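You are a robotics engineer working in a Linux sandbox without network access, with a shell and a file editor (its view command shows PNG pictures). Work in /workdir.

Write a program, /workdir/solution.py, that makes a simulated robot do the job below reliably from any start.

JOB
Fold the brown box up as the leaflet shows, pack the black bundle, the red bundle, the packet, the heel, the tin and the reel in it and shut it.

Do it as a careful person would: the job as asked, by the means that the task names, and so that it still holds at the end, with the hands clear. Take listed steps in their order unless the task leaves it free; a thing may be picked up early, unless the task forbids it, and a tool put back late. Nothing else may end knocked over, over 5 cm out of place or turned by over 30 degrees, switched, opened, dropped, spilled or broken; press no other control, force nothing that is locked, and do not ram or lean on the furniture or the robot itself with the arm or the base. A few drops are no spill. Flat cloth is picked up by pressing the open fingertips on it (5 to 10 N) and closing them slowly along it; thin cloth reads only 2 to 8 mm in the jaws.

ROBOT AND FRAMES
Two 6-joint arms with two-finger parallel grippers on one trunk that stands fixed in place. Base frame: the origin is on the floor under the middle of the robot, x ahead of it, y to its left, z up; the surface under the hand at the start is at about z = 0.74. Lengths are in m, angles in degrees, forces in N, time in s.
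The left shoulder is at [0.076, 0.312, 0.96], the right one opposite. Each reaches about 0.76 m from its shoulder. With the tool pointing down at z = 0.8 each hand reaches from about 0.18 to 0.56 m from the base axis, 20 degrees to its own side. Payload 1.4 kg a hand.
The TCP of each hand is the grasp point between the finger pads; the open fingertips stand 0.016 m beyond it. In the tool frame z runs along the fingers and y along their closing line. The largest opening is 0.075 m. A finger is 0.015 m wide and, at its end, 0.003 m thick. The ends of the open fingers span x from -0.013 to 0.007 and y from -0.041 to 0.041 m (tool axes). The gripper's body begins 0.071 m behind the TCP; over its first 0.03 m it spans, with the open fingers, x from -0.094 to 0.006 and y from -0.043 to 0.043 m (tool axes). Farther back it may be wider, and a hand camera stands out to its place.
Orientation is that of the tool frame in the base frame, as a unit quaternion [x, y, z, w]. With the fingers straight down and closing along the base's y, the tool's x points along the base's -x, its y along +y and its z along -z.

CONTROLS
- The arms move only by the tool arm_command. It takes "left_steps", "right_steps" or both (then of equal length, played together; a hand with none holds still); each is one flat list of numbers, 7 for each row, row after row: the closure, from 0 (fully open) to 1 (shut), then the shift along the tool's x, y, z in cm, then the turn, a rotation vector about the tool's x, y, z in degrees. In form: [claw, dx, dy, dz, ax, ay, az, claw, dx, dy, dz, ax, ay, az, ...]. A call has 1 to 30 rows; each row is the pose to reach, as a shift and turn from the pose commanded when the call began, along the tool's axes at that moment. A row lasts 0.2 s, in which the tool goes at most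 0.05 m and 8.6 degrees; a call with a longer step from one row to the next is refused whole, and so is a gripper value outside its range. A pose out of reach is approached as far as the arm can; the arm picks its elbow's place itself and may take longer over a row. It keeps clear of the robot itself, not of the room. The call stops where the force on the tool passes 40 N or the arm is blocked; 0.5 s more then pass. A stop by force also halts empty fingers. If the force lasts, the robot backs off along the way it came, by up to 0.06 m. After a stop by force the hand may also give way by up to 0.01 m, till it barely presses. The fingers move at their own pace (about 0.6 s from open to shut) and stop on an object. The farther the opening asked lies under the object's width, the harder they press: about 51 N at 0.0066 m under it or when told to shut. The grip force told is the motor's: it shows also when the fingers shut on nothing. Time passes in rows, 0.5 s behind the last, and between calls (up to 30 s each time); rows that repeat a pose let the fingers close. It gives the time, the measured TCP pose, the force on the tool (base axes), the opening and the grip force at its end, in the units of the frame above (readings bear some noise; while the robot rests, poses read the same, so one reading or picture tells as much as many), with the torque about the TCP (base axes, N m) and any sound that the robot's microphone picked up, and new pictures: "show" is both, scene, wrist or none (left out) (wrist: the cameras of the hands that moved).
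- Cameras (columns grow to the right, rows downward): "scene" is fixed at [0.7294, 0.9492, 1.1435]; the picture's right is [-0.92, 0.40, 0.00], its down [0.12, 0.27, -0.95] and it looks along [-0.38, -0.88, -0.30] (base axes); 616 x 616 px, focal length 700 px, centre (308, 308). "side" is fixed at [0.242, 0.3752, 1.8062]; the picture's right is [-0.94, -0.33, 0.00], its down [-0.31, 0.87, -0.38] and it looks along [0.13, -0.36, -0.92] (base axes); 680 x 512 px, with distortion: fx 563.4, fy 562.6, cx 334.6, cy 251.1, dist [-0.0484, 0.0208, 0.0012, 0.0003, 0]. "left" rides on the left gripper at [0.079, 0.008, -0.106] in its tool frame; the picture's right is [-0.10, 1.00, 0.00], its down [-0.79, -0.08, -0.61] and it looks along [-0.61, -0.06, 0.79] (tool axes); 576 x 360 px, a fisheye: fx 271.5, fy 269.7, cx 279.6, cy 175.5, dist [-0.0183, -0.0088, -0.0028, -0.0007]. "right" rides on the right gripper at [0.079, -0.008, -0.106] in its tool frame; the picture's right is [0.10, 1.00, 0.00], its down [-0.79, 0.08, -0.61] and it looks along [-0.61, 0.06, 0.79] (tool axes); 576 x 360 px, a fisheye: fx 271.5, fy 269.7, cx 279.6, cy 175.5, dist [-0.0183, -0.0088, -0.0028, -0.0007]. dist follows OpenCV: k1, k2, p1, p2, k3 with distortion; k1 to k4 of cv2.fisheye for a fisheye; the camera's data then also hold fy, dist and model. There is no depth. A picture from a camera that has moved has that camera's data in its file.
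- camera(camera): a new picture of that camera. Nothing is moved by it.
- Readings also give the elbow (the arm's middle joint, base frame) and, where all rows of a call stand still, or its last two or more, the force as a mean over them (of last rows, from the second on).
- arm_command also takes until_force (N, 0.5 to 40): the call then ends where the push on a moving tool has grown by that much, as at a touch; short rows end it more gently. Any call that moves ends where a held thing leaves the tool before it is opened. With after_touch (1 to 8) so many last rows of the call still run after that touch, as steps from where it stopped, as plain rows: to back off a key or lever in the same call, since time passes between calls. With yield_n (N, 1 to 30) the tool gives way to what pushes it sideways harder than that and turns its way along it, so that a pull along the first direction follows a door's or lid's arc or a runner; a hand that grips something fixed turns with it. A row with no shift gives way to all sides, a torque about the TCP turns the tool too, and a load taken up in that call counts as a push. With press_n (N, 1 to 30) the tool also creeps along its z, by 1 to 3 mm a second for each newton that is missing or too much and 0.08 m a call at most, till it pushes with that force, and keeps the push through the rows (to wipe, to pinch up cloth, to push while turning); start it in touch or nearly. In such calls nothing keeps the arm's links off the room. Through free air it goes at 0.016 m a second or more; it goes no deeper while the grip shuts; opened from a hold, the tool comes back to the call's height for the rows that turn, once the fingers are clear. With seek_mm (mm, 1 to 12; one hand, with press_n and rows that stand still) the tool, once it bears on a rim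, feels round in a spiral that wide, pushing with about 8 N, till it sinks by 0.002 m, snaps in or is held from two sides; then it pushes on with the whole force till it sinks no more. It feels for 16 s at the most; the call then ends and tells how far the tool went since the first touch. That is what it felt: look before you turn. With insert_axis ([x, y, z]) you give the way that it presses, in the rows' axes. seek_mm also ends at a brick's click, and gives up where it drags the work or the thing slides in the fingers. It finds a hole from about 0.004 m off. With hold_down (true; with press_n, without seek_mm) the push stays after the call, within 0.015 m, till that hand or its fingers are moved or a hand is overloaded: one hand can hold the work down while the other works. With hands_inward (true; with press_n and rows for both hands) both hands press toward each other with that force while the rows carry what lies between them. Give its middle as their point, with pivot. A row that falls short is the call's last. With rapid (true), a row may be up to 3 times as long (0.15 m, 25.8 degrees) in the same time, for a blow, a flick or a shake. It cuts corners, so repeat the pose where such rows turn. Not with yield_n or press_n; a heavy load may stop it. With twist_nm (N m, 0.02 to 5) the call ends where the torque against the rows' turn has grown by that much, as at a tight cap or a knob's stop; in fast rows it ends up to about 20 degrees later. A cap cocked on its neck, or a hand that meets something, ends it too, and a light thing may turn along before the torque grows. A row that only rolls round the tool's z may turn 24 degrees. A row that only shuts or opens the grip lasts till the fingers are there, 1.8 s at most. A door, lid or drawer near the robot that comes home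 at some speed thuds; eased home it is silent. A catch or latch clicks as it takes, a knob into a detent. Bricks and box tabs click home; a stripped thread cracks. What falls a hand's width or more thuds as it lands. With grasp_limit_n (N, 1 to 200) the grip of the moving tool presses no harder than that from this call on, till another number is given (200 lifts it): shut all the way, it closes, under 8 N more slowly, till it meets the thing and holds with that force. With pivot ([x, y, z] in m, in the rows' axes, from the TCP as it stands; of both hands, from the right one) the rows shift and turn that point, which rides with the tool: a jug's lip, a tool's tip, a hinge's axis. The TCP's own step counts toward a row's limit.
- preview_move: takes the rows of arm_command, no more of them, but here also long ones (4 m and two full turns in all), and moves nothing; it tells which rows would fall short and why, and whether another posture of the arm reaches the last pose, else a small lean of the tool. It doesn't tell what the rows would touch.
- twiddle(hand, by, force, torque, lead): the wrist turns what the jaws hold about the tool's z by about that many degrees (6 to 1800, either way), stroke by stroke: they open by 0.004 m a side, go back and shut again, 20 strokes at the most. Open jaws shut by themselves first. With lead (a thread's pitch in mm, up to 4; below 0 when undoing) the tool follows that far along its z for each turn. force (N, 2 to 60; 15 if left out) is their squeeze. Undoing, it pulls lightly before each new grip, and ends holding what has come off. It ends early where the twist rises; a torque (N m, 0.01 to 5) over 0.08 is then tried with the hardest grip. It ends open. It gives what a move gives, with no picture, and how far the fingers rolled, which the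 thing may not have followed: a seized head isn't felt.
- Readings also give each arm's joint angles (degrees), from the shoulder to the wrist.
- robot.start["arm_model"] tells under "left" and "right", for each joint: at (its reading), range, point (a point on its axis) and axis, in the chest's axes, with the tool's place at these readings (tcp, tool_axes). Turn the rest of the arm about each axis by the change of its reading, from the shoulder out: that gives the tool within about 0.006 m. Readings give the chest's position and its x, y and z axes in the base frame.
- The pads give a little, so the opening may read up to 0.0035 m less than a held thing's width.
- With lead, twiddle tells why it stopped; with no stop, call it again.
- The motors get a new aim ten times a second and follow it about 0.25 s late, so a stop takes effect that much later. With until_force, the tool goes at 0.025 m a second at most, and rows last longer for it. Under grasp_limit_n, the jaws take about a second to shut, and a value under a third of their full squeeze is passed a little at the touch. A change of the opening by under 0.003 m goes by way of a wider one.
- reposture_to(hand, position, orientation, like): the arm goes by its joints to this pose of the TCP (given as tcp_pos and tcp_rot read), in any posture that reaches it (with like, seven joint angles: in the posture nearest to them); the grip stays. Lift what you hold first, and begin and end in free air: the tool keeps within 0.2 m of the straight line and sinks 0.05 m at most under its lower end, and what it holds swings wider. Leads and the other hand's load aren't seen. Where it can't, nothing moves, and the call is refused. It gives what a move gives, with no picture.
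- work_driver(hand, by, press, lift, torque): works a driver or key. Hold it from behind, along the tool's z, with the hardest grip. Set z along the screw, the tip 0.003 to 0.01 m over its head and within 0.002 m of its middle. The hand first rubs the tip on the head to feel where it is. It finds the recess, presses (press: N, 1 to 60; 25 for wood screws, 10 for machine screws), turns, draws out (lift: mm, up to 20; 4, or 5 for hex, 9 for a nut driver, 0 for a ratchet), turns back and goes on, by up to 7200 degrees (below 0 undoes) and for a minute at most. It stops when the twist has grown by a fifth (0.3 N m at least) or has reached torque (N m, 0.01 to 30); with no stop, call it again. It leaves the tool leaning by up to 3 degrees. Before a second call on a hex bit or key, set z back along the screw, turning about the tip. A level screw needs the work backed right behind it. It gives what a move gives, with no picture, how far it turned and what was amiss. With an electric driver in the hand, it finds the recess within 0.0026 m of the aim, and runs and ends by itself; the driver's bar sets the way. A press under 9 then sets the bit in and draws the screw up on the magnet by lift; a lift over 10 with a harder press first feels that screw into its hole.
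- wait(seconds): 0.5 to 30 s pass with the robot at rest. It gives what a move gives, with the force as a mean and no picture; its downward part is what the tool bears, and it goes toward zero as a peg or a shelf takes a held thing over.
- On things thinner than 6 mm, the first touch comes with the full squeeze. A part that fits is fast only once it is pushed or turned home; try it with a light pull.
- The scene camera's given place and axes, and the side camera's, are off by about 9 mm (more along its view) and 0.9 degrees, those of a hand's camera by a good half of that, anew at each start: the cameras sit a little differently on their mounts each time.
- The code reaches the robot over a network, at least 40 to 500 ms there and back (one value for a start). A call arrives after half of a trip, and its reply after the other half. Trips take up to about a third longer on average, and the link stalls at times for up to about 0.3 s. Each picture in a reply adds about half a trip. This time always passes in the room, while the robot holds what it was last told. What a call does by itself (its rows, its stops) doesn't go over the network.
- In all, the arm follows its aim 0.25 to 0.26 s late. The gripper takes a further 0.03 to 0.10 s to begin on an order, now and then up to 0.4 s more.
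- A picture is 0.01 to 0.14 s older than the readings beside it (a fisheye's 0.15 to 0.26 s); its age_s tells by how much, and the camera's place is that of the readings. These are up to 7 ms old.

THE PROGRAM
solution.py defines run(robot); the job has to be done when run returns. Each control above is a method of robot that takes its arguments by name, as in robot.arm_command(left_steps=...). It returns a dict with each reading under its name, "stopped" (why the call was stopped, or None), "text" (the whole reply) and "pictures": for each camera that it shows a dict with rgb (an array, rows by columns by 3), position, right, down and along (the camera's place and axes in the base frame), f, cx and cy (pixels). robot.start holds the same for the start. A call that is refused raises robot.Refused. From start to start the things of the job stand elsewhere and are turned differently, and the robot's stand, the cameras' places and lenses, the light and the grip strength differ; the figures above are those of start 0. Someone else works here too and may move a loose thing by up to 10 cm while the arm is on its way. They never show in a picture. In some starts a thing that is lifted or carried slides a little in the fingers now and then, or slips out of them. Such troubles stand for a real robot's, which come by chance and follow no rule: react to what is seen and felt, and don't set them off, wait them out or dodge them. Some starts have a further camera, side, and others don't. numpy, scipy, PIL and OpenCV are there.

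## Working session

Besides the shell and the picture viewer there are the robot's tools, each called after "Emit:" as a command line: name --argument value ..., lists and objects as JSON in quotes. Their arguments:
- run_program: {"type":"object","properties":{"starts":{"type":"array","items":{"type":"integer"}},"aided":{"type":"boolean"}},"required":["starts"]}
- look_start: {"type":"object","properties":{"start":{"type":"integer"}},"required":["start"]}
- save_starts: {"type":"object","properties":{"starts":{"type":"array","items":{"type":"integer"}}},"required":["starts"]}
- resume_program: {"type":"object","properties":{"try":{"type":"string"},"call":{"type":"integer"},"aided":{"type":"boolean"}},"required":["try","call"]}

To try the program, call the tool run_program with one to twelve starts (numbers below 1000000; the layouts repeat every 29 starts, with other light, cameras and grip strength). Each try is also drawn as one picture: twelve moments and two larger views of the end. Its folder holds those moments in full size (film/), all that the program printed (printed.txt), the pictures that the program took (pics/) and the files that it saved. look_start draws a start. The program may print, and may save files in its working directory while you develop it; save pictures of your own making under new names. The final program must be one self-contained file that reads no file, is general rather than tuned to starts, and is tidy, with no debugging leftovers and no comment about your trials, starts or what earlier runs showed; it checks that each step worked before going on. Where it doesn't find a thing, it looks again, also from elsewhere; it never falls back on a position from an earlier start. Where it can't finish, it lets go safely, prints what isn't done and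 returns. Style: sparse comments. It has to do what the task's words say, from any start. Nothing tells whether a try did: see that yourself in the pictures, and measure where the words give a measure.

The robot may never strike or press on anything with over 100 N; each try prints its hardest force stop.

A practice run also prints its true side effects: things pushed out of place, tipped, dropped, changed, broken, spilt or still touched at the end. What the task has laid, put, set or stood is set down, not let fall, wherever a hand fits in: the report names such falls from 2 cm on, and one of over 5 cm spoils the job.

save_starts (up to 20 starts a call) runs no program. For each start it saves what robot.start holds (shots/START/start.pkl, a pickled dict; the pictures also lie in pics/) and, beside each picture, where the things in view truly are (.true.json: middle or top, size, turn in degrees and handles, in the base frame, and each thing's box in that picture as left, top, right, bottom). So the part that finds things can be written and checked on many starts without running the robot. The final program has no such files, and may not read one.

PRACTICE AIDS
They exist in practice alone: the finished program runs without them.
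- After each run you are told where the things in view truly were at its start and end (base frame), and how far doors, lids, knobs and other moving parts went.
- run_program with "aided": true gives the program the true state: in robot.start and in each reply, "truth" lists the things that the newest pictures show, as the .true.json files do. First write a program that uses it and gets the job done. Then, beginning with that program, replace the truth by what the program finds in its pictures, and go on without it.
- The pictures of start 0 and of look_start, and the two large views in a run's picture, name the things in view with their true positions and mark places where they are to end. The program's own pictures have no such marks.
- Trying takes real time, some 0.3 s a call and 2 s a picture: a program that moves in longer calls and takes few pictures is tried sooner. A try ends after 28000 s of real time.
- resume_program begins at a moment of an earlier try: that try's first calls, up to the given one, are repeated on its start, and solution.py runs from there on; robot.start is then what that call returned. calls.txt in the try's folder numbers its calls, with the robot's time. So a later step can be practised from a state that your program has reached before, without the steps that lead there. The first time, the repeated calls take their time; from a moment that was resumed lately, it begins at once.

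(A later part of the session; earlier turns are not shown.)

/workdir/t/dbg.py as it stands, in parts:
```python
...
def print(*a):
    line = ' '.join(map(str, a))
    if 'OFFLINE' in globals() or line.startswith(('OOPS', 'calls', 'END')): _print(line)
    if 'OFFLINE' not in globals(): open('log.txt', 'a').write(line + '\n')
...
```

Emit:
run_program --starts '[93445,45392,4299,36]' --aided true

```text
start 93445: the program ran to its end; ended at 170 s after 111 calls; force stops 0; side effects: none; picture: runs/108_start93445/film.png
truly, at the start (base frame, m): brown box middle [0.41, -0.048, 0.741], turned -116.0 degrees; black bundle middle [0.661, 0.072, 0.75], turned -74.0 degrees; brown box inside top [0.412, -0.049, 0.743], turned -116.0 degrees; red bundle middle [0.295, -0.308, 0.75], turned -157.0 degrees; packet middle [0.394, 0.188, 0.751], turned -21.0 degrees; heel middle [0.389, -0.306, 0.751], turned -108.0 degrees; tin middle [0.665, -0.325, 0.75], turned 37.0 degrees; reel middle [0.206, 0.162, 0.755], turned -60.0 degrees; brown box left front ear middle [0.372, 0.115, 0.741], turned to -0.0 degrees (shut 90.0, open 0.0); brown box wall top middle [0.291, 0.008, 0.741], turned to -0.0 degrees (shut 90.0, open 0.0); brown box inner wall middle [0.267, 0.02, 0.741], turned to -0.0 degrees (shut 90.0, open 0.0); brown box front wall middle [0.316, -0.004, 0.741], turned to -0.0 degrees (shut 90.0, open 0.0); brown box right side middle [0.353, -0.167, 0.741], turned to 0.0 degrees (shut 90.0, open 0.0); brown box left side middle [0.467, 0.07, 0.741], turned to 0.0 degrees (shut 90.0, open 0.0); brown box right front ear middle [0.259, -0.121, 0.741], turned to -0.0 degrees (shut 90.0, open 0.0); brown box right back ear middle [0.447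, -0.211, 0.741], turned to 0.0 degrees (shut 90.0, open 0.0)
truly, at the end (base frame, m): brown box middle [0.41, -0.048, 0.741], turned -116.0 degrees; black bundle middle [0.661, 0.072, 0.75], turned -74.0 degrees; brown box inside top [0.412, -0.049, 0.743], turned -116.0 degrees; red bundle middle [0.295, -0.308, 0.75], turned -157.0 degrees; packet middle [0.299, 0.184, 0.751], turned 0.0 degrees; heel middle [0.389, -0.306, 0.751], turned -108.0 degrees; tin middle [0.665, -0.325, 0.75], turned 37.0 degrees; reel middle [0.489, 0.178, 0.755], turned -16.0 degrees; brown box right side middle [0.353, -0.167, 0.741], turned to 0.0 degrees (shut 90.0, open 0.0); brown box right back ear middle [0.447, -0.211, 0.741], turned to 0.0 degrees (shut 90.0, open 0.0); brown box left front ear middle [0.372, 0.115, 0.741], turned to -0.0 degrees (shut 90.0, open 0.0); brown box right front ear middle [0.259, -0.121, 0.741], turned to -0.0 degrees (shut 90.0, open 0.0); brown box right lid wing middle [0.543, -0.246, 0.741], turned to 0.0 degrees (shut 90.0, open 0.0); brown box back wall middle [0.504, -0.093, 0.741], turned to -0.0 degrees (shut 90.0, open 0.0); brown box left side middle [0.467, 0.07, 0.741], turned to 0.0 degrees (shut 90.0, open 0.0); brown box inner wall middle [0.267, 0.02, 0.741], turned to -0.0 degrees (shut 90.0, open 0.0)
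truly, parts that move: brown box left front ear turns from 90 (shut) to 0 (open) degrees: -0 at the start, -0 to -0 on the way, -0 at the end; brown box wall top turns from 90 (shut) to 0 (open) degrees: -0 at the start, -0 to -0 on the way, -0 at the end; brown box inner wall turns from 90 (shut) to 0 (open) degrees: -0 at the start, -0 to -0 on the way, -0 at the end; brown box front wall turns from 90 (shut) to 0 (open) degrees: -0 at the start, -0 to -0 on the way, -0 at the end; brown box right side turns from 90 (shut) to 0 (open) degrees: 0 at the start, 0 to 0 on the way, 0 at the end; brown box left side turns from 90 (shut) to 0 (open) degrees: 0 at the start, 0 to 0 on the way, 0 at the end; brown box right front ear turns from 90 (shut) to 0 (open) degrees: -0 at the start, -0 to -0 on the way, -0 at the end; brown box right back ear turns from 90 (shut) to 0 (open) degrees: 0 at the start, 0 to 0 on the way, 0 at the end
calls 111 pics 46 real 140 cpu 13 start 18:51:59

start 45392: the program ran to its end; ended at 172 s after 113 calls; force stops 0; side effects: none; picture: runs/108_start45392/film.png
truly, at the start (base frame, m): brown box middle [0.41, -0.048, 0.741], turned -116.0 degrees; black bundle middle [0.661, 0.072, 0.75], turned -74.0 degrees; brown box inside top [0.412, -0.049, 0.743], turned -116.0 degrees; red bundle middle [0.295, -0.308, 0.75], turned -157.0 degrees; packet middle [0.394, 0.188, 0.751], turned -21.0 degrees; heel middle [0.389, -0.306, 0.751], turned -108.0 degrees; tin middle [0.665, -0.325, 0.75], turned 37.0 degrees; reel middle [0.206, 0.162, 0.755], turned -60.0 degrees; brown box inner wall middle [0.267, 0.02, 0.741], turned to -0.0 degrees (shut 90.0, open 0.0); brown box wall top middle [0.291,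 0.008, 0.741], turned to -0.0 degrees (shut 90.0, open 0.0); brown box front wall middle [0.316, -0.004, 0.741], turned to -0.0 degrees (shut 90.0, open 0.0); yellow duster middle [0.323, -0.677, 0.74]; brown box left front ear middle [0.372, 0.115, 0.741], turned to -0.0 degrees (shut 90.0, open 0.0); brown box right front ear middle [0.259, -0.121, 0.741], turned to -0.0 degrees (shut 90.0, open 0.0); brown box left side middle [0.467, 0.07, 0.741], turned to 0.0 degrees (shut 90.0, open 0.0); brown box right side middle [0.353, -0.167, 0.741], turned to 0.0 degrees (shut 90.0, open 0.0)
truly, at the end (base frame, m): brown box middle [0.41, -0.048, 0.741], turned -116.0 degrees; black bundle middle [0.661, 0.072, 0.75], turned -74.0 degrees; brown box inside top [0.412, -0.049, 0.743], turned -116.0 degrees; red bundle middle [0.295, -0.308, 0.75], turned -157.0 degrees; packet middle [0.298, 0.184, 0.751], turned -69.0 degrees; heel middle [0.389, -0.306, 0.751], turned -108.0 degrees; tin middle [0.665, -0.325, 0.75], turned 37.0 degrees; reel middle [0.492, 0.174, 0.755], turned -42.0 degrees; brown box right side middle [0.353, -0.167, 0.741], turned to 0.0 degrees (shut 90.0, open 0.0); brown box right back ear middle [0.447, -0.211, 0.741], turned to 0.0 degrees (shut 90.0, open 0.0); brown box left front ear middle [0.372, 0.115, 0.741], turned to -0.0 degrees (shut 90.0, open 0.0); brown box right front ear middle [0.259, -0.121, 0.741], turned to -0.0 degrees (shut 90.0, open 0.0); brown box right lid wing middle [0.543, -0.246, 0.741], turned to 0.0 degrees (shut 90.0, open 0.0); brown box back wall middle [0.504, -0.093, 0.741], turned to -0.0 degrees (shut 90.0, open 0.0); brown box left side middle [0.467, 0.07, 0.741], turned to 0.0 degrees (shut 90.0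, open 0.0); brown box inner wall middle [0.267, 0.02, 0.741], turned to -0.0 degrees (shut 90.0, open 0.0)
truly, parts that move: brown box inner wall turns from 90 (shut) to 0 (open) degrees: -0 at the start, -0 to -0 on the way, -0 at the end; brown box wall top turns from 90 (shut) to 0 (open) degrees: -0 at the start, -0 to -0 on the way, -0 at the end; brown box front wall turns from 90 (shut) to 0 (open) degrees: -0 at the start, -0 to -0 on the way, -0 at the end; brown box left front ear turns from 90 (shut) to 0 (open) degrees: -0 at the start, -0 to -0 on the way, -0 at the end; brown box right front ear turns from 90 (shut) to 0 (open) degrees: -0 at the start, -0 to -0 on the way, -0 at the end; brown box left side turns from 90 (shut) to 0 (open) degrees: 0 at the start, 0 to 0 on the way, 0 at the end; brown box right side turns from 90 (shut) to 0 (open) degrees: 0 at the start, 0 to 0 on the way, 0 at the end; brown box right back ear turns from 90 (shut) to 0 (open) degrees: 0 at the start, 0 to 0 on the way, 0 at the end
calls 113 pics 47 real 142 cpu 13 start 18:51:58

start 4299: the program ran to its end; ended at 202 s after 122 calls; force stops 0; side effects: none; picture: runs/108_start4299/film.png
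truly, at the start (base frame, m): brown box middle [0.41, -0.048, 0.741], turned -116.0 degrees; black bundle middle [0.661, 0.072, 0.75], turned -74.0 degrees; brown box inside top [0.412, -0.049, 0.743], turned -116.0 degrees; red bundle middle [0.295, -0.308, 0.75], turned -157.0 degrees; packet middle [0.394, 0.188, 0.751], turned -21.0 degrees; heel middle [0.389, -0.306, 0.751], turned -108.0 degrees; tin middle [0.665, -0.325, 0.75], turned 37.0 degrees; reel middle [0.206, 0.162, 0.755], turned -60.0 degrees; brown box left front ear middle [0.372, 0.115, 0.741], turned to -0.0 degrees (shut 90.0, open 0.0); brown box inner wall middle [0.267, 0.02, 0.741], turned to -0.0 degrees (shut 90.0, open 0.0); brown box wall top middle [0.291, 0.008, 0.741], turned to -0.0 degrees (shut 90.0, open 0.0); brown box front wall middle [0.316, -0.004, 0.741], turned to -0.0 degrees (shut 90.0, open 0.0); brown box left side middle [0.467, 0.07, 0.741], turned to 0.0 degrees (shut 90.0, open 0.0); brown box right front ear middle [0.259, -0.121, 0.741], turned to -0.0 degrees (shut 90.0, open 0.0); yellow duster middle [0.323, -0.677, 0.74]; brown box left back ear middle [0.56, 0.025, 0.741], turned to 0.0 degrees (shut 90.0, open 0.0)
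truly, at the end (base frame, m): brown box middle [0.41, -0.048, 0.741], turned -116.0 degrees; black bundle middle [0.661, 0.072, 0.75], turned -74.0 degrees; brown box inside top [0.412, -0.049, 0.743], turned -116.0 degrees; red bundle middle [0.295, -0.308, 0.75], turned -157.0 degrees; packet middle [0.296, 0.191, 0.751], turned -69.0 degrees; heel middle [0.389, -0.306, 0.751], turned -108.0 degrees; tin middle [0.665, -0.325, 0.75], turned 37.0 degrees; reel middle [0.492, 0.177, 0.755], turned -9.0 degrees; brown box right side middle [0.353, -0.167, 0.741], turned to 0.0 degrees (shut 90.0, open 0.0); brown box right back ear middle [0.447, -0.211, 0.741], turned to 0.0 degrees (shut 90.0, open 0.0); brown box left front ear middle [0.372, 0.115, 0.741], turned to -0.0 degrees (shut 90.0, open 0.0); brown box right front ear middle [0.259, -0.121, 0.741], turned to -0.0 degrees (shut 90.0, open 0.0); brown box right lid wing middle [0.543, -0.246, 0.741], turned to 0.0 degrees (shut 90.0, open 0.0); brown box back wall middle [0.504, -0.093, 0.741], turned to -0.0 degrees (shut 90.0, open 0.0); brown box left side middle [0.467, 0.07, 0.741], turned to 0.0 degrees (shut 90.0, open 0.0); brown box inner wall middle [0.267, 0.02, 0.741], turned to -0.0 degrees (shut 90.0, open 0.0)
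truly, parts that move: brown box left front ear turns from 90 (shut) to 0 (open) degrees: -0 at the start, -0 to -0 on the way, -0 at the end; brown box inner wall turns from 90 (shut) to 0 (open) degrees: -0 at the start, -0 to -0 on the way, -0 at the end; brown box wall top turns from 90 (shut) to 0 (open) degrees: -0 at the start, -0 to -0 on the way, -0 at the end; brown box front wall turns from 90 (shut) to 0 (open) degrees: -0 at the start, -0 to -0 on the way, -0 at the end; brown box left side turns from 90 (shut) to 0 (open) degrees: 0 at the start, 0 to 0 on the way, 0 at the end; brown box right front ear turns from 90 (shut) to 0 (open) degrees: -0 at the start, -0 to -0 on the way, -0 at the end; brown box left back ear turns from 90 (shut) to 0 (open) degrees: 0 at the start, 0 to 0 on the way, 0 at the end; brown box right side turns from 90 (shut) to 0 (open) degrees: 0 at the start, 0 to 0 on the way, 0 at the end
calls 122 pics 47 real 154 cpu 13 start 18:51:56

start 36: the program ran to its end; ended at 205 s after 114 calls; force stops 0; side effects: none; picture: runs/108_start36/film.png
truly, at the start (base frame, m): brown box middle [0.41, -0.048, 0.741], turned -116.0 degrees; black bundle middle [0.661, 0.072, 0.75], turned -74.0 degrees; brown box inside top [0.412, -0.049, 0.743], turned -116.0 degrees; red bundle middle [0.295, -0.308, 0.75], turned -157.0 degrees; packet middle [0.394, 0.188, 0.751], turned -21.0 degrees; heel middle [0.389, -0.306, 0.751], turned -108.0 degrees; tin middle [0.665, -0.325, 0.75], turned 37.0 degrees; reel middle [0.206, 0.162, 0.755], turned -60.0 degrees; brown box inner wall middle [0.267, 0.02, 0.741], turned to -0.0 degrees (shut 90.0, open 0.0); brown box wall top middle [0.291, 0.008,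 0.741], turned to -0.0 degrees (shut 90.0, open 0.0); brown box front wall middle [0.316, -0.004, 0.741], turned to -0.0 degrees (shut 90.0, open 0.0); brown box left front ear middle [0.372, 0.115, 0.741], turned to -0.0 degrees (shut 90.0, open 0.0); brown box right front ear middle [0.259, -0.121, 0.741], turned to -0.0 degrees (shut 90.0, open 0.0); brown box left side middle [0.467, 0.07, 0.741], turned to 0.0 degrees (shut 90.0, open 0.0); brown box right side middle [0.353, -0.167, 0.741], turned to 0.0 degrees (shut 90.0, open 0.0); yellow duster middle [0.323, -0.677, 0.74]
truly, at the end (base frame, m): brown box middle [0.41, -0.048, 0.741], turned -116.0 degrees; black bundle middle [0.661, 0.072, 0.75], turned -74.0 degrees; brown box inside top [0.412, -0.049, 0.743], turned -116.0 degrees; red bundle middle [0.295, -0.308, 0.75], turned -157.0 degrees; packet middle [0.297, 0.183, 0.751], turned -70.0 degrees; heel middle [0.389, -0.306, 0.751], turned -108.0 degrees; tin middle [0.665, -0.325, 0.75], turned 37.0 degrees; reel middle [0.491, 0.171, 0.755], turned -15.0 degrees; brown box right side middle [0.353, -0.167, 0.741], turned to 0.0 degrees (shut 90.0, open 0.0); brown box right back ear middle [0.447, -0.211, 0.741], turned to 0.0 degrees (shut 90.0, open 0.0); brown box right front ear middle [0.259, -0.121, 0.741], turned to -0.0 degrees (shut 90.0, open 0.0); brown box left front ear middle [0.372, 0.115, 0.741], turned to -0.0 degrees (shut 90.0, open 0.0); brown box right lid wing middle [0.543, -0.246, 0.741], turned to 0.0 degrees (shut 90.0, open 0.0); brown box back wall middle [0.504, -0.093, 0.741], turned to -0.0 degrees (shut 90.0, open 0.0); brown box left side middle [0.467, 0.07, 0.741], turned to 0.0 degrees (shut 90.0, open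 0.0); brown box inner wall middle [0.267, 0.02, 0.741], turned to -0.0 degrees (shut 90.0, open 0.0)
truly, parts that move: brown box inner wall turns from 90 (shut) to 0 (open) degrees: -0 at the start, -0 to -0 on the way, -0 at the end; brown box wall top turns from 90 (shut) to 0 (open) degrees: -0 at the start, -0 to -0 on the way, -0 at the end; brown box front wall turns from 90 (shut) to 0 (open) degrees: -0 at the start, -0 to -0 on the way, -0 at the end; brown box left front ear turns from 90 (shut) to 0 (open) degrees: -0 at the start, -0 to -0 on the way, -0 at the end; brown box right front ear turns from 90 (shut) to 0 (open) degrees: -0 at the start, -0 to -0 on the way, -0 at the end; brown box left side turns from 90 (shut) to 0 (open) degrees: 0 at the start, 0 to 0 on the way, 0 at the end; brown box right side turns from 90 (shut) to 0 (open) degrees: 0 at the start, 0 to 0 on the way, 0 at the end; brown box right back ear turns from 90 (shut) to 0 (open) degrees: 0 at the start, 0 to 0 on the way, 0 at the end
calls 114 pics 47 real 152 cpu 12 start 18:51:57
```

```bash
cd /workdir && cat src/*.py > solution.py; for d in runs/108_*; do echo == $d; grep -v " look " $d/log.txt | cut -c1-170 | head -24; done
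```

```text
== runs/108_start36
  glance reel [205.8 160.7] h 30 true ([0.206, 0.162, 0.755], 0)
#84 drag left reel g51.5/75.0 (410,-48) y-26 t0 
  glance reel [276.7 159.1] h 30 true ([0.277, 0.159, 0.755], 0)
  glance reel [278.2 158.9] h 30 true ([0.277, 0.159, 0.755], 0)
#94 pick left reel g32.4/75.0 (410,-48) y-26 t0 
#98 set_down left reel g41.5/75.0 (410,-48) y-26 t0 
  glance packet [392.8 188.9] h 22 true ([0.394, 0.188, 0.751], 0)
#106 pick left packet g39.9/75.0 (410,-48) y-26 t0 
#110 set_down left packet g48.6/75.0 (410,-48) y-26 t0 
   RESYNC 112 left
calls 114 pics 47 real 152 cpu 12 start 18:51:57
== runs/108_start4299
  glance reel [205.  159.5] h 30 true ([0.206, 0.162, 0.755], 0)
#84 drag left reel g50.1/75.0 (410,-48) y-26 t0 
  glance reel [282.5 160.8] h 30 true ([0.284, 0.162, 0.755], 0)
#95 pick left reel g61.3/75.0 (410,-48) y-26 t0 
  glance reel [280.8 161.4] h 30 true ([0.281, 0.162, 0.755], 0)
#103 pick left reel g32.8/75.0 (410,-48) y-26 t0 
#107 set_down left reel g41.5/75.0 (410,-48) y-26 t0 
  glance packet [395.2 186.7] h 22 true ([0.394, 0.188, 0.751], 0)
#115 pick left packet g39.6/75.0 (410,-48) y-26 t0 
#119 set_down left packet g48.7/75.0 (410,-48) y-26 t0 
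calls 122 pics 47 real 154 cpu 13 start 18:51:56
== runs/108_start45392
  glance reel [204.5 160.9] h 30 true ([0.206, 0.162, 0.755], 0)
#84 drag left reel g52.4/74.9 (410,-48) y-26 t0 
  glance reel [288.3 157.2] h 30 true ([0.289, 0.158, 0.755], 0)
  glance reel [289.5 157.6] h 30 true ([0.289, 0.158, 0.755], 0)
#94 pick left reel g32.7/74.9 (410,-48) y-26 t0 
#98 set_down left reel g41.3/74.9 (410,-48) y-26 t0 
  glance packet [393.6 188. ] h 22 true ([0.394, 0.188, 0.751], 0)
#106 pick left packet g39.4/74.9 (410,-48) y-26 t0 
#110 set_down left packet g48.3/74.9 (410,-48) y-26 t0 
calls 113 pics 47 real 142 cpu 13 start 18:51:58
== runs/108_start93445
  glance reel [205.3 159.9] h 30 true ([0.206, 0.162, 0.755], 0)
#84 drag left reel g51.7/75.1 (410,-48) y-26 t0 
  glance reel [287.5 155.5] h 30 true ([0.288, 0.157, 0.755], 0)
#92 pick left reel g32.6/75.1 (410,-48) y-26 t0 
#96 set_down left reel g41.8/75.1 (410,-48) y-26 t0 
  glance packet [394.1 187.9] h 22 true ([0.394, 0.188, 0.751], 0)
#104 pick left packet g39.5/75.1 (410,-48) y-26 t0 
#108 set_down left packet g48.6/75.1 (410,-48) y-26 t0 
calls 111 pics 46 real 140 cpu 13 start 18:51:59
```

```bash
cd /workdir && cat src/*.py > solution.py && python3 -m py_compile solution.py && diff solution.py keep/solution_107.py; cp solution.py keep/solution_109.py; python3 -c "print([29*(4000+41*i)+l for i,l in enumerate((7,0,2,3,9,13,14,15,16,17,27,7))])"
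```

```text
1801,1804c1801
<         needed = 6 if clear and not self.in_box(name) else -2
<         if top > 25 and middle[0] < TRUNK + 45:         # a tall thing would tip under the shut fingers
<             needed -= 13
<         if width < 63 and self.room(name, jaws).min() > needed:
---
>         if width < 63 and self.room(name, jaws).min() > (6 if clear and not self.in_box(name) else -2):
[116007, 117189, 118380, 119570, 120765, 121958, 123148, 124338, 125528, 126718, 127917, 129086]
```

Emit:
run_program --starts '[116007,117189,118380,119570,120765,121958,123148,124338,125528,126718,127917,129086]'

```text
start 116007: the program ran to its end; ended at 1447 s after 673 calls; force stops 1, the hardest at 40 N; side effects: none; picture: runs/109_start116007/film.png
truly, at the start (base frame, m): brown box middle [0.41, -0.048, 0.741], turned -116.0 degrees; black bundle middle [0.661, 0.072, 0.75], turned -74.0 degrees; brown box inside top [0.412, -0.049, 0.743], turned -116.0 degrees; red bundle middle [0.295, -0.308, 0.75], turned -157.0 degrees; packet middle [0.394, 0.188, 0.751], turned -21.0 degrees; heel middle [0.389, -0.306, 0.751], turned -108.0 degrees; tin middle [0.665, -0.325, 0.75], turned 37.0 degrees; reel middle [0.206, 0.162, 0.755], turned -60.0 degrees; brown box left front ear middle [0.372, 0.115, 0.741], turned to -0.0 degrees (shut 90.0, open 0.0); brown box wall top middle [0.291, 0.008, 0.741], turned to -0.0 degrees (shut 90.0, open 0.0); brown box inner wall middle [0.267, 0.02, 0.741], turned to -0.0 degrees (shut 90.0, open 0.0); brown box front wall middle [0.316, -0.004, 0.741], turned to -0.0 degrees (shut 90.0, open 0.0); brown box left side middle [0.467, 0.07, 0.741], turned to 0.0 degrees (shut 90.0, open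 0.0); brown box right front ear middle [0.259, -0.121, 0.741], turned to -0.0 degrees (shut 90.0, open 0.0); brown box right side middle [0.353, -0.167, 0.741], turned to 0.0 degrees (shut 90.0, open 0.0); brown box right back ear middle [0.447, -0.211, 0.741], turned to 0.0 degrees (shut 90.0, open 0.0)
truly, at the end (base frame, m): brown box middle [0.391, -0.015, 0.741], turned -67.0 degrees; black bundle middle [0.384, 0.013, 0.753], turned -65.0 degrees; brown box inside top [0.393, -0.014, 0.743], turned -67.0 degrees; red bundle middle [0.4, -0.029, 0.753], turned -68.0 degrees; heel middle [0.387, -0.089, 0.754], turned 23.0 degrees; tin middle [0.442, -0.062, 0.753], turned 130.0 degrees; reel middle [0.401, 0.06, 0.758], turned -91.0 degrees; brown box right front ear middle [0.351, -0.115, 0.766], turned to 89.6 degrees (shut 90.0, open 0.0); brown box left side middle [0.35, 0.084, 0.766], turned to 89.7 degrees (shut 90.0, open 0.0); brown box left lid wing middle [0.357, 0.081, 0.768], turned to 91.4 degrees (shut 90.0, open 0.0); brown box right side middle [0.432, -0.113, 0.766], turned to 90.1 degrees (shut 90.0, open 0.0); brown box right lid wing middle [0.435, -0.107, 0.768], turned to 90.5 degrees (shut 90.0, open 0.0); brown box wall top middle [0.321, -0.044, 0.791], turned to 79.6 degrees (shut 90.0, open 0.0); brown box left back ear middle [0.431, 0.087, 0.766], turned to 89.4 degrees (shut 90.0, open 0.0); brown box front wall middle [0.318, -0.045, 0.766], turned to 89.5 degrees (shut 90.0, open 0.0); brown box inner wall middle [0.325, -0.043, 0.768], turned to 99.4 degrees (shut 90.0, open 0.0)
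truly, parts that move: brown box left front ear turns from 90 (shut) to 0 (open) degrees: -0 at the start, -68.4 to 152.8 on the way, 89.6 at the end; brown box wall top turns from 90 (shut) to 0 (open) degrees: -0 at the start, -0 to 98.6 on the way, 79.6 at the end; brown box inner wall turns from 90 (shut) to 0 (open) degrees: -0 at the start, -0 to 110.8 on the way, 99.4 at the end; brown box front wall turns from 90 (shut) to 0 (open) degrees: -0 at the start, -0.1 to 90.6 on the way, 89.5 at the end; brown box left side turns from 90 (shut) to 0 (open) degrees: 0 at the start, 0 to 157.7 on the way, 89.7 at the end; brown box right front ear turns from 90 (shut) to 0 (open) degrees: -0 at the start, -12.7 to 148.1 on the way, 89.6 at the end; brown box right side turns from 90 (shut) to 0 (open) degrees: 0 at the start, 0 to 140.7 on the way, 90.1 at the end; brown box right back ear turns from 90 (shut) to 0 (open) degrees: 0 at the start, -12.7 to 166.2 on the way, 89.3 at the end
The box is folded, packed and shut.

start 117189: the program ran to its end; ended at 1490 s after 623 calls; force stops 0; side effects: none; picture: runs/109_start117189/film.png
truly, at the start (base frame, m): brown box middle [0.304, 0.002, 0.741], turned -93.0 degrees; black bundle middle [0.366, 0.256, 0.75], turned 17.0 degrees; brown box inside top [0.306, 0.002, 0.743], turned -93.0 degrees; red bundle middle [0.257, -0.262, 0.75], turned -96.0 degrees; packet middle [0.507, 0.242, 0.751], turned 58.0 degrees; heel middle [0.569, -0.205, 0.751], turned -49.0 degrees; tin middle [0.361, -0.246, 0.75], turned -85.0 degrees; reel middle [0.651, 0.275, 0.755], turned 37.0 degrees; brown box right side middle [0.298, -0.129, 0.741], turned to 0.0 degrees (shut 90.0, open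 0.0); brown box right front ear middle [0.193, -0.124, 0.741], turned to -0.0 degrees (shut 90.0, open 0.0); brown box front wall middle [0.201, 0.007, 0.741], turned to -0.0 degrees (shut 90.0, open 0.0); brown box wall top middle [0.173, 0.008, 0.741], turned to -0.0 degrees (shut 90.0, open 0.0); brown box inner wall middle [0.145, 0.009, 0.741], turned to -0.0 degrees (shut 90.0, open 0.0); brown box right back ear middle [0.401, -0.134, 0.741], turned to 0.0 degrees (shut 90.0, open 0.0); brown box back wall middle [0.408, -0.003, 0.741], turned to -0.0 degrees (shut 90.0, open 0.0); brown box left side middle [0.31, 0.133, 0.741], turned to 0.0 degrees (shut 90.0, open 0.0)
truly, at the end (base frame, m): brown box middle [0.392, 0.001, 0.741], turned -66.0 degrees; black bundle middle [0.39, 0.028, 0.753], turned 111.0 degrees; brown box inside top [0.393, 0.002, 0.743], turned -66.0 degrees; red bundle middle [0.405, -0.014, 0.753], turned -68.0 degrees; packet middle [0.344, 0.055, 0.754], turned 22.0 degrees; heel middle [0.392, -0.069, 0.754], turned 27.0 degrees; tin middle [0.453, -0.045, 0.753], turned 60.0 degrees; reel middle [0.399, 0.078, 0.758], turned -8.0 degrees; brown box right front ear middle [0.353, -0.1, 0.766], turned to 89.6 degrees (shut 90.0, open 0.0); brown box left side middle [0.349, 0.099, 0.766], turned to 89.7 degrees (shut 90.0, open 0.0); brown box left lid wing middle [0.356, 0.096, 0.768], turned to 91.1 degrees (shut 90.0, open 0.0); brown box left back ear middle [0.43, 0.104, 0.766], turned to 89.5 degrees (shut 90.0, open 0.0); brown box right side middle [0.435, -0.096, 0.766], turned to 89.7 degrees (shut 90.0, open 0.0); brown box right lid wing middle [0.437, -0.09, 0.768], turned to 90.5 degrees (shut 90.0, open 0.0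); brown box wall top middle [0.322, -0.029, 0.791], turned to 80.2 degrees (shut 90.0, open 0.0); brown box left front ear middle [0.291, 0.042, 0.766], turned to 89.6 degrees (shut 90.0, open 0.0)
truly, parts that move: brown box right side turns from 90 (shut) to 0 (open) degrees: 0 at the start, 0 to 140.9 on the way, 89.7 at the end; brown box right front ear turns from 90 (shut) to 0 (open) degrees: -0 at the start, -13.3 to 147.9 on the way, 89.6 at the end; brown box front wall turns from 90 (shut) to 0 (open) degrees: -0 at the start, -0 to 90.6 on the way, 89.5 at the end; brown box wall top turns from 90 (shut) to 0 (open) degrees: -0 at the start, -0 to 98.4 on the way, 80.2 at the end; brown box inner wall turns from 90 (shut) to 0 (open) degrees: -0 at the start, -0 to 109.5 on the way, 98.8 at the end; brown box right back ear turns from 90 (shut) to 0 (open) degrees: 0 at the start, -13.2 to 168.1 on the way, 88.6 at the end; brown box back wall turns from 90 (shut) to 0 (open) degrees: -0 at the start, -0 to 90.5 on the way, 87.4 at the end; brown box left side turns from 90 (shut) to 0 (open) degrees: 0 at the start, 0 to 159 on the way, 89.7 at the end
The box is folded, packed and shut.

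start 118380: the program ran to its end; ended at 1180 s after 617 calls; force stops 0; side effects: none; picture: runs/109_start118380/film.png
truly, at the start (base frame, m): brown box middle [0.409, 0.034, 0.741], turned -59.0 degrees; black bundle middle [0.325, 0.266, 0.75], turned -65.0 degrees; brown box inside top [0.41, 0.035, 0.743], turned -59.0 degrees; red bundle middle [0.308, -0.223, 0.75], turned -178.0 degrees; packet middle [0.697, 0.255, 0.751], turned -81.0 degrees; heel middle [0.626, -0.196, 0.751], turned 1.0 degrees; tin middle [0.503, -0.239, 0.75], turned -160.0 degrees; reel middle [0.445, 0.284, 0.755], turned 174.0 degrees; yellow duster middle [0.373, -0.577, 0.74]; brown box left side middle [0.342, 0.147, 0.741], turned to 0.0 degrees (shut 90.0, open 0.0); brown box left front ear middle [0.252, 0.094, 0.741], turned to -0.0 degrees (shut 90.0, open 0.0); brown box left back ear middle [0.431, 0.2, 0.741], turned to 0.0 degrees (shut 90.0, open 0.0); brown box front wall middle [0.32, -0.018, 0.741], turned to -0.0 degrees (shut 90.0, open 0.0); brown box wall top middle [0.296, -0.033, 0.741], turned to -0.0 degrees (shut 90.0, open 0.0); brown box inner wall middle [0.272, -0.047, 0.741], turned to -0.0 degrees (shut 90.0, open 0.0); brown box back wall middle [0.498, 0.087, 0.741], turned to -0.0 degrees (shut 90.0, open 0.0)
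truly, at the end (base frame, m): brown box middle [0.393, -0.009, 0.741], turned -68.0 degrees; black bundle middle [0.388, 0.022, 0.753], turned -67.0 degrees; brown box inside top [0.395, -0.008, 0.743], turned -68.0 degrees; red bundle middle [0.403, -0.02, 0.753], turned 110.0 degrees; packet middle [0.349, 0.047, 0.754], turned 21.0 degrees; heel middle [0.39, -0.082, 0.754], turned 21.0 degrees; tin middle [0.453, -0.061, 0.753], turned -68.0 degrees; brown box right front ear middle [0.351, -0.109, 0.766], turned to 89.6 degrees (shut 90.0, open 0.0); brown box left lid wing middle [0.36, 0.088, 0.768], turned to 90.1 degrees (shut 90.0, open 0.0); brown box left side middle [0.354, 0.09, 0.766], turned to 89.7 degrees (shut 90.0, open 0.0); brown box right side middle [0.432, -0.108, 0.766], turned to 89.7 degrees (shut 90.0, open 0.0); brown box left back ear middle [0.434, 0.093, 0.766], turned to 89.8 degrees (shut 90.0, open 0.0); brown box right lid wing middle [0.435, -0.102, 0.768], turned to 90.5 degrees (shut 90.0, open 0.0); brown box wall top middle [0.322, -0.037, 0.791], turned to 79.8 degrees (shut 90.0, open 0.0); brown box left front ear middle [0.294, 0.035, 0.766], turned to 89.6 degrees (shut 90.0, open 0.0); brown box front wall middle [0.319, -0.038, 0.766], turned to 89.5 degrees (shut 90.0, open 0.0)
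truly, parts that move: brown box left side turns from 90 (shut) to 0 (open) degrees: 0 at the start, 0 to 149.5 on the way, 89.7 at the end; brown box left front ear turns from 90 (shut) to 0 (open) degrees: -0 at the start, -40.2 to 151.1 on the way, 89.6 at the end; brown box left back ear turns from 90 (shut) to 0 (open) degrees: 0 at the start, -40.1 to 163.5 on the way, 89.8 at the end; brown box front wall turns from 90 (shut) to 0 (open) degrees: -0 at the start, -0 to 90.6 on the way, 89.5 at the end; brown box wall top turns from 90 (shut) to 0 (open) degrees: -0 at the start, -0 to 97.9 on the way, 79.8 at the end; brown box inner wall turns from 90 (shut) to 0 (open) degrees: -0 at the start, -0 to 110.8 on the way, 99.3 at the end; brown box back wall turns from 90 (shut) to 0 (open) degrees: -0 at the start, -0.9 to 90.6 on the way, 87.3 at the end; brown box right front ear turns from 90 (shut) to 0 (open) degrees: -0 at the start, -16 to 147.7 on the way, 89.6 at the end
The box is folded, packed and shut.

start 119570: the program ran to its end; ended at 1248 s after 684 calls; force stops 1, the hardest at 40 N; side effects: none; picture: runs/109_start119570/film.png
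truly, at the start (base frame, m): brown box middle [0.411, 0.011, 0.741], turned -93.0 degrees; black bundle middle [0.309, 0.258, 0.75], turned 128.0 degrees; brown box inside top [0.413, 0.011, 0.743], turned -93.0 degrees; red bundle middle [0.469, -0.204, 0.75], turned -97.0 degrees; packet middle [0.59, 0.292, 0.751], turned 161.0 degrees; heel middle [0.656, -0.191, 0.751], turned 92.0 degrees; tin middle [0.458, -0.277, 0.75], turned 123.0 degrees; reel middle [0.407, 0.279, 0.755], turned 87.0 degrees; brown box right front ear middle [0.3, -0.114, 0.741], turned to -0.0 degrees (shut 90.0, open 0.0); brown box right side middle [0.404, -0.12, 0.741], turned to 0.0 degrees (shut 90.0, open 0.0); brown box front wall middle [0.307, 0.017, 0.741], turned to -0.0 degrees (shut 90.0, open 0.0); brown box wall top middle [0.279, 0.018, 0.741], turned to -0.0 degrees (shut 90.0, open 0.0); brown box inner wall middle [0.252, 0.019, 0.741], turned to -0.0 degrees (shut 90.0, open 0.0); brown box right back ear middle [0.507, -0.125, 0.741], turned to 0.0 degrees (shut 90.0, open 0.0); brown box back wall middle [0.515, 0.006, 0.741], turned to -0.0 degrees (shut 90.0, open 0.0); brown box left front ear middle [0.313, 0.148, 0.741], turned to -0.0 degrees (shut 90.0, open 0.0)
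truly, at the end (base frame, m): brown box middle [0.388, 0.009, 0.741], turned -64.0 degrees; black bundle middle [0.386, 0.036, 0.753], turned 114.0 degrees; brown box inside top [0.39, 0.01, 0.743], turned -64.0 degrees; red bundle middle [0.403, -0.007, 0.753], turned -64.0 degrees; packet middle [0.34, 0.063, 0.754], turned -154.0 degrees; heel middle [0.392, -0.061, 0.754], turned -152.0 degrees; tin middle [0.451, -0.036, 0.753], turned -142.0 degrees; reel middle [0.392, 0.085, 0.758], turned 60.0 degrees; brown box right front ear middle [0.355, -0.094, 0.766], turned to 89.6 degrees (shut 90.0, open 0.0); brown box left side middle [0.341, 0.104, 0.766], turned to 89.7 degrees (shut 90.0, open 0.0); brown box left lid wing middle [0.348, 0.102, 0.768], turned to 91.7 degrees (shut 90.0, open 0.0); brown box left back ear middle [0.421, 0.113, 0.766], turned to 90.0 degrees (shut 90.0, open 0.0); brown box right side middle [0.436, -0.086, 0.766], turned to 89.8 degrees (shut 90.0, open 0.0); brown box wall top middle [0.32, -0.025, 0.791], turned to 81.3 degrees (shut 90.0, open 0.0); brown box right lid wing middle [0.438, -0.08, 0.768], turned to 89.9 degrees (shut 90.0, open 0.0); brown box left front ear middle [0.286, 0.044, 0.766], turned to 89.6 degrees (shut 90.0, open 0.0)
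truly, parts that move: brown box right front ear turns from 90 (shut) to 0 (open) degrees: -0 at the start, -25 to 148 on the way, 89.6 at the end; brown box right side turns from 90 (shut) to 0 (open) degrees: 0 at the start, 0 to 145.1 on the way, 89.8 at the end; brown box front wall turns from 90 (shut) to 0 (open) degrees: -0 at the start, -0 to 90.7 on the way, 89.5 at the end; brown box wall top turns from 90 (shut) to 0 (open) degrees: -0 at the start, -0 to 98.6 on the way, 81.3 at the end; brown box inner wall turns from 90 (shut) to 0 (open) degrees: -0 at the start, -0 to 110.2 on the way, 97.8 at the end; brown box right back ear turns from 90 (shut) to 0 (open) degrees: 0 at the start, -24.9 to 168.1 on the way, 84.4 at the end; brown box back wall turns from 90 (shut) to 0 (open) degrees: -0 at the start, -0.5 to 90.6 on the way, 87.6 at the end; brown box left front ear turns from 90 (shut) to 0 (open) degrees: -0 at the start, -52.2 to 151.3 on the way, 89.6 at the end
The box is folded, packed and shut.

start 120765: the program ran to its end; ended at 1255 s after 605 calls; force stops 1, the hardest at 40 N; side effects: none; picture: runs/109_start120765/film.png
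truly, at the start (base frame, m): brown box middle [0.355, -0.056, 0.741], turned -94.0 degrees; black bundle middle [0.336, 0.173, 0.75], turned 136.0 degrees; brown box inside top [0.357, -0.057, 0.743], turned -94.0 degrees; red bundle middle [0.378, -0.323, 0.75], turned 112.0 degrees; packet middle [0.484, 0.18, 0.751], turned -13.0 degrees; heel middle [0.636, -0.261, 0.751], turned -64.0 degrees; tin middle [0.271, -0.297, 0.75], turned -88.0 degrees; reel middle [0.588, 0.133, 0.755], turned 116.0 degrees; brown box right side middle [0.345, -0.187, 0.741], turned to 0.0 degrees (shut 90.0, open 0.0); brown box right front ear middle [0.24, -0.179, 0.741], turned to -0.0 degrees (shut 90.0, open 0.0); brown box right back ear middle [0.448, -0.195, 0.741], turned to 0.0 degrees (shut 90.0, open 0.0); brown box front wall middle [0.252, -0.048, 0.741], turned to -0.0 degrees (shut 90.0, open 0.0); brown box wall top middle [0.224, -0.046, 0.741], turned to -0.0 degrees (shut 90.0, open 0.0); brown box back wall middle [0.458, -0.064, 0.741], turned to -0.0 degrees (shut 90.0, open 0.0); brown box inner wall middle [0.196, -0.044, 0.741], turned to -0.0 degrees (shut 90.0, open 0.0); brown box right lid wing middle [0.55, -0.193, 0.741], turned to 0.0 degrees (shut 90.0, open 0.0)
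truly, at the end (base frame, m): brown box middle [0.395, -0.013, 0.741], turned -66.0 degrees; black bundle middle [0.388, 0.013, 0.753], turned 109.0 degrees; brown box inside top [0.396, -0.012, 0.743], turned -66.0 degrees; red bundle middle [0.407, -0.028, 0.753], turned 112.0 degrees; packet middle [0.347, 0.041, 0.754], turned 22.0 degrees; heel middle [0.396, -0.089, 0.754], turned 24.0 degrees; tin middle [0.456, -0.066, 0.753], turned -47.0 degrees; reel middle [0.402, 0.061, 0.758], turned 70.0 degrees; brown box right front ear middle [0.356, -0.114, 0.766], turned to 89.6 degrees (shut 90.0, open 0.0); brown box left lid wing middle [0.358, 0.082, 0.771], turned to 91.3 degrees (shut 90.0, open 0.0); brown box left side middle [0.352, 0.085, 0.766], turned to 89.7 degrees (shut 90.0, open 0.0); brown box right lid wing middle [0.439, -0.105, 0.771], turned to 90.8 degrees (shut 90.0, open 0.0); brown box right side middle [0.437, -0.111, 0.766], turned to 89.7 degrees (shut 90.0, open 0.0); brown box wall top middle [0.325, -0.043, 0.791], turned to 80.0 degrees (shut 90.0, open 0.0); brown box left back ear middle [0.432, 0.09, 0.766], turned to 91.5 degrees (shut 90.0, open 0.0); brown box front wall middle [0.322, -0.045, 0.766], turned to 89.5 degrees (shut 90.0, open 0.0)
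truly, parts that move: brown box right side turns from 90 (shut) to 0 (open) degrees: 0 at the start, 0 to 143.8 on the way, 89.7 at the end; brown box right front ear turns from 90 (shut) to 0 (open) degrees: -0 at the start, -21.3 to 144.7 on the way, 89.6 at the end; brown box right back ear turns from 90 (shut) to 0 (open) degrees: 0 at the start, -21.3 to 171.8 on the way, 95.1 at the end; brown box front wall turns from 90 (shut) to 0 (open) degrees: -0 at the start, -0 to 90.6 on the way, 89.5 at the end; brown box wall top turns from 90 (shut) to 0 (open) degrees: -0 at the start, -0 to 98.6 on the way, 80 at the end; brown box back wall turns from 90 (shut) to 0 (open) degrees: -0 at the start, -0.3 to 90.5 on the way, 89.1 at the end; brown box inner wall turns from 90 (shut) to 0 (open) degrees: -0 at the start, -0 to 110 on the way, 99.1 at the end; brown box right lid wing turns from 90 (shut) to 0 (open) degrees: 0 at the start, 0 to 159.5 on the way, 90.8 at the end
The box is folded, packed and shut.

start 121958: the program ran to its end; ended at 1370 s after 714 calls; force stops 2, the hardest at 40 N; side effects: none; picture: runs/109_start121958/film.png
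truly, at the start (base frame, m): brown box middle [0.316, 0.055, 0.741], turned -98.0 degrees; black bundle middle [0.276, 0.274, 0.75], turned -156.0 degrees; brown box inside top [0.318, 0.054, 0.743], turned -98.0 degrees; red bundle middle [0.614, -0.212, 0.75], turned 37.0 degrees; packet middle [0.55, 0.284, 0.751], turned 4.0 degrees; heel middle [0.493, -0.164, 0.751], turned -13.0 degrees; tin middle [0.34, -0.16, 0.75], turned 156.0 degrees; reel middle [0.508, 0.22, 0.755], turned -61.0 degrees; brown box left side middle [0.335, 0.184, 0.741], turned to 0.0 degrees (shut 90.0, open 0.0); brown box left back ear middle [0.437, 0.169, 0.741], turned to 0.0 degrees (shut 90.0, open 0.0); brown box left front ear middle [0.231, 0.2, 0.741], turned to -0.0 degrees (shut 90.0, open 0.0); brown box left lid wing middle [0.537, 0.144, 0.741], turned to 0.0 degrees (shut 90.0, open 0.0); brown box back wall middle [0.419, 0.039, 0.741], turned to -0.0 degrees (shut 90.0, open 0.0); yellow duster middle [0.273, -0.577, 0.74]; brown box front wall middle [0.214, 0.07, 0.741], turned to -0.0 degrees (shut 90.0, open 0.0); brown box wall top middle [0.186, 0.074, 0.741], turned to -0.0 degrees (shut 90.0, open 0.0)
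truly, at the end (base frame, m): brown box middle [0.408, 0.01, 0.741], turned -66.0 degrees; black bundle middle [0.401, 0.038, 0.753], turned -65.0 degrees; brown box inside top [0.409, 0.01, 0.743], turned -66.0 degrees; red bundle middle [0.428, 0.002, 0.753], turned 115.0 degrees; packet middle [0.366, 0.06, 0.754], turned 29.0 degrees; heel middle [0.407, -0.064, 0.754], turned 21.0 degrees; tin middle [0.465, -0.046, 0.753], turned -61.0 degrees; reel middle [0.409, 0.087, 0.758], turned -111.0 degrees; brown box left side middle [0.365, 0.107, 0.766], turned to 89.7 degrees (shut 90.0, open 0.0); brown box left lid wing middle [0.371, 0.105, 0.768], turned to 90.0 degrees (shut 90.0, open 0.0); brown box right front ear middle [0.369, -0.091, 0.765], turned to 89.6 degrees (shut 90.0, open 0.0); brown box left back ear middle [0.446, 0.112, 0.766], turned to 89.5 degrees (shut 90.0, open 0.0); brown box wall top middle [0.338, -0.021, 0.791], turned to 88.9 degrees (shut 90.0, open 0.0); brown box left front ear middle [0.307, 0.05, 0.766], turned to 89.6 degrees (shut 90.0, open 0.0); brown box right side middle [0.45, -0.088, 0.766], turned to 91.2 degrees (shut 90.0, open 0.0); brown box right lid wing middle [0.453, -0.082, 0.768], turned to 90.4 degrees (shut 90.0, open 0.0)
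truly, parts that move: brown box left side turns from 90 (shut) to 0 (open) degrees: 0 at the start, 0 to 155.6 on the way, 89.7 at the end; brown box left back ear turns from 90 (shut) to 0 (open) degrees: 0 at the start, -61.8 to 169.8 on the way, 89.5 at the end; brown box left front ear turns from 90 (shut) to 0 (open) degrees: -0 at the start, -61.8 to 153.3 on the way, 89.6 at the end; brown box left lid wing turns from 90 (shut) to 0 (open) degrees: 0 at the start, 0 to 158.4 on the way, 90 at the end; brown box back wall turns from 90 (shut) to 0 (open) degrees: -0 at the start, -0.9 to 90.7 on the way, 87.5 at the end; brown box front wall turns from 90 (shut) to 0 (open) degrees: -0 at the start, -0 to 90.6 on the way, 89.4 at the end; brown box wall top turns from 90 (shut) to 0 (open) degrees: -0 at the start, -0 to 98.5 on the way, 88.9 at the end; brown box right side turns from 90 (shut) to 0 (open) degrees: 0 at the start, 0 to 140 on the way, 91.2 at the end
The box is folded, packed and shut.

start 123148: the program ran to its end; ended at 1256 s after 667 calls; force stops 2, the hardest at 40 N; side effects: none; picture: runs/109_start123148/film.png
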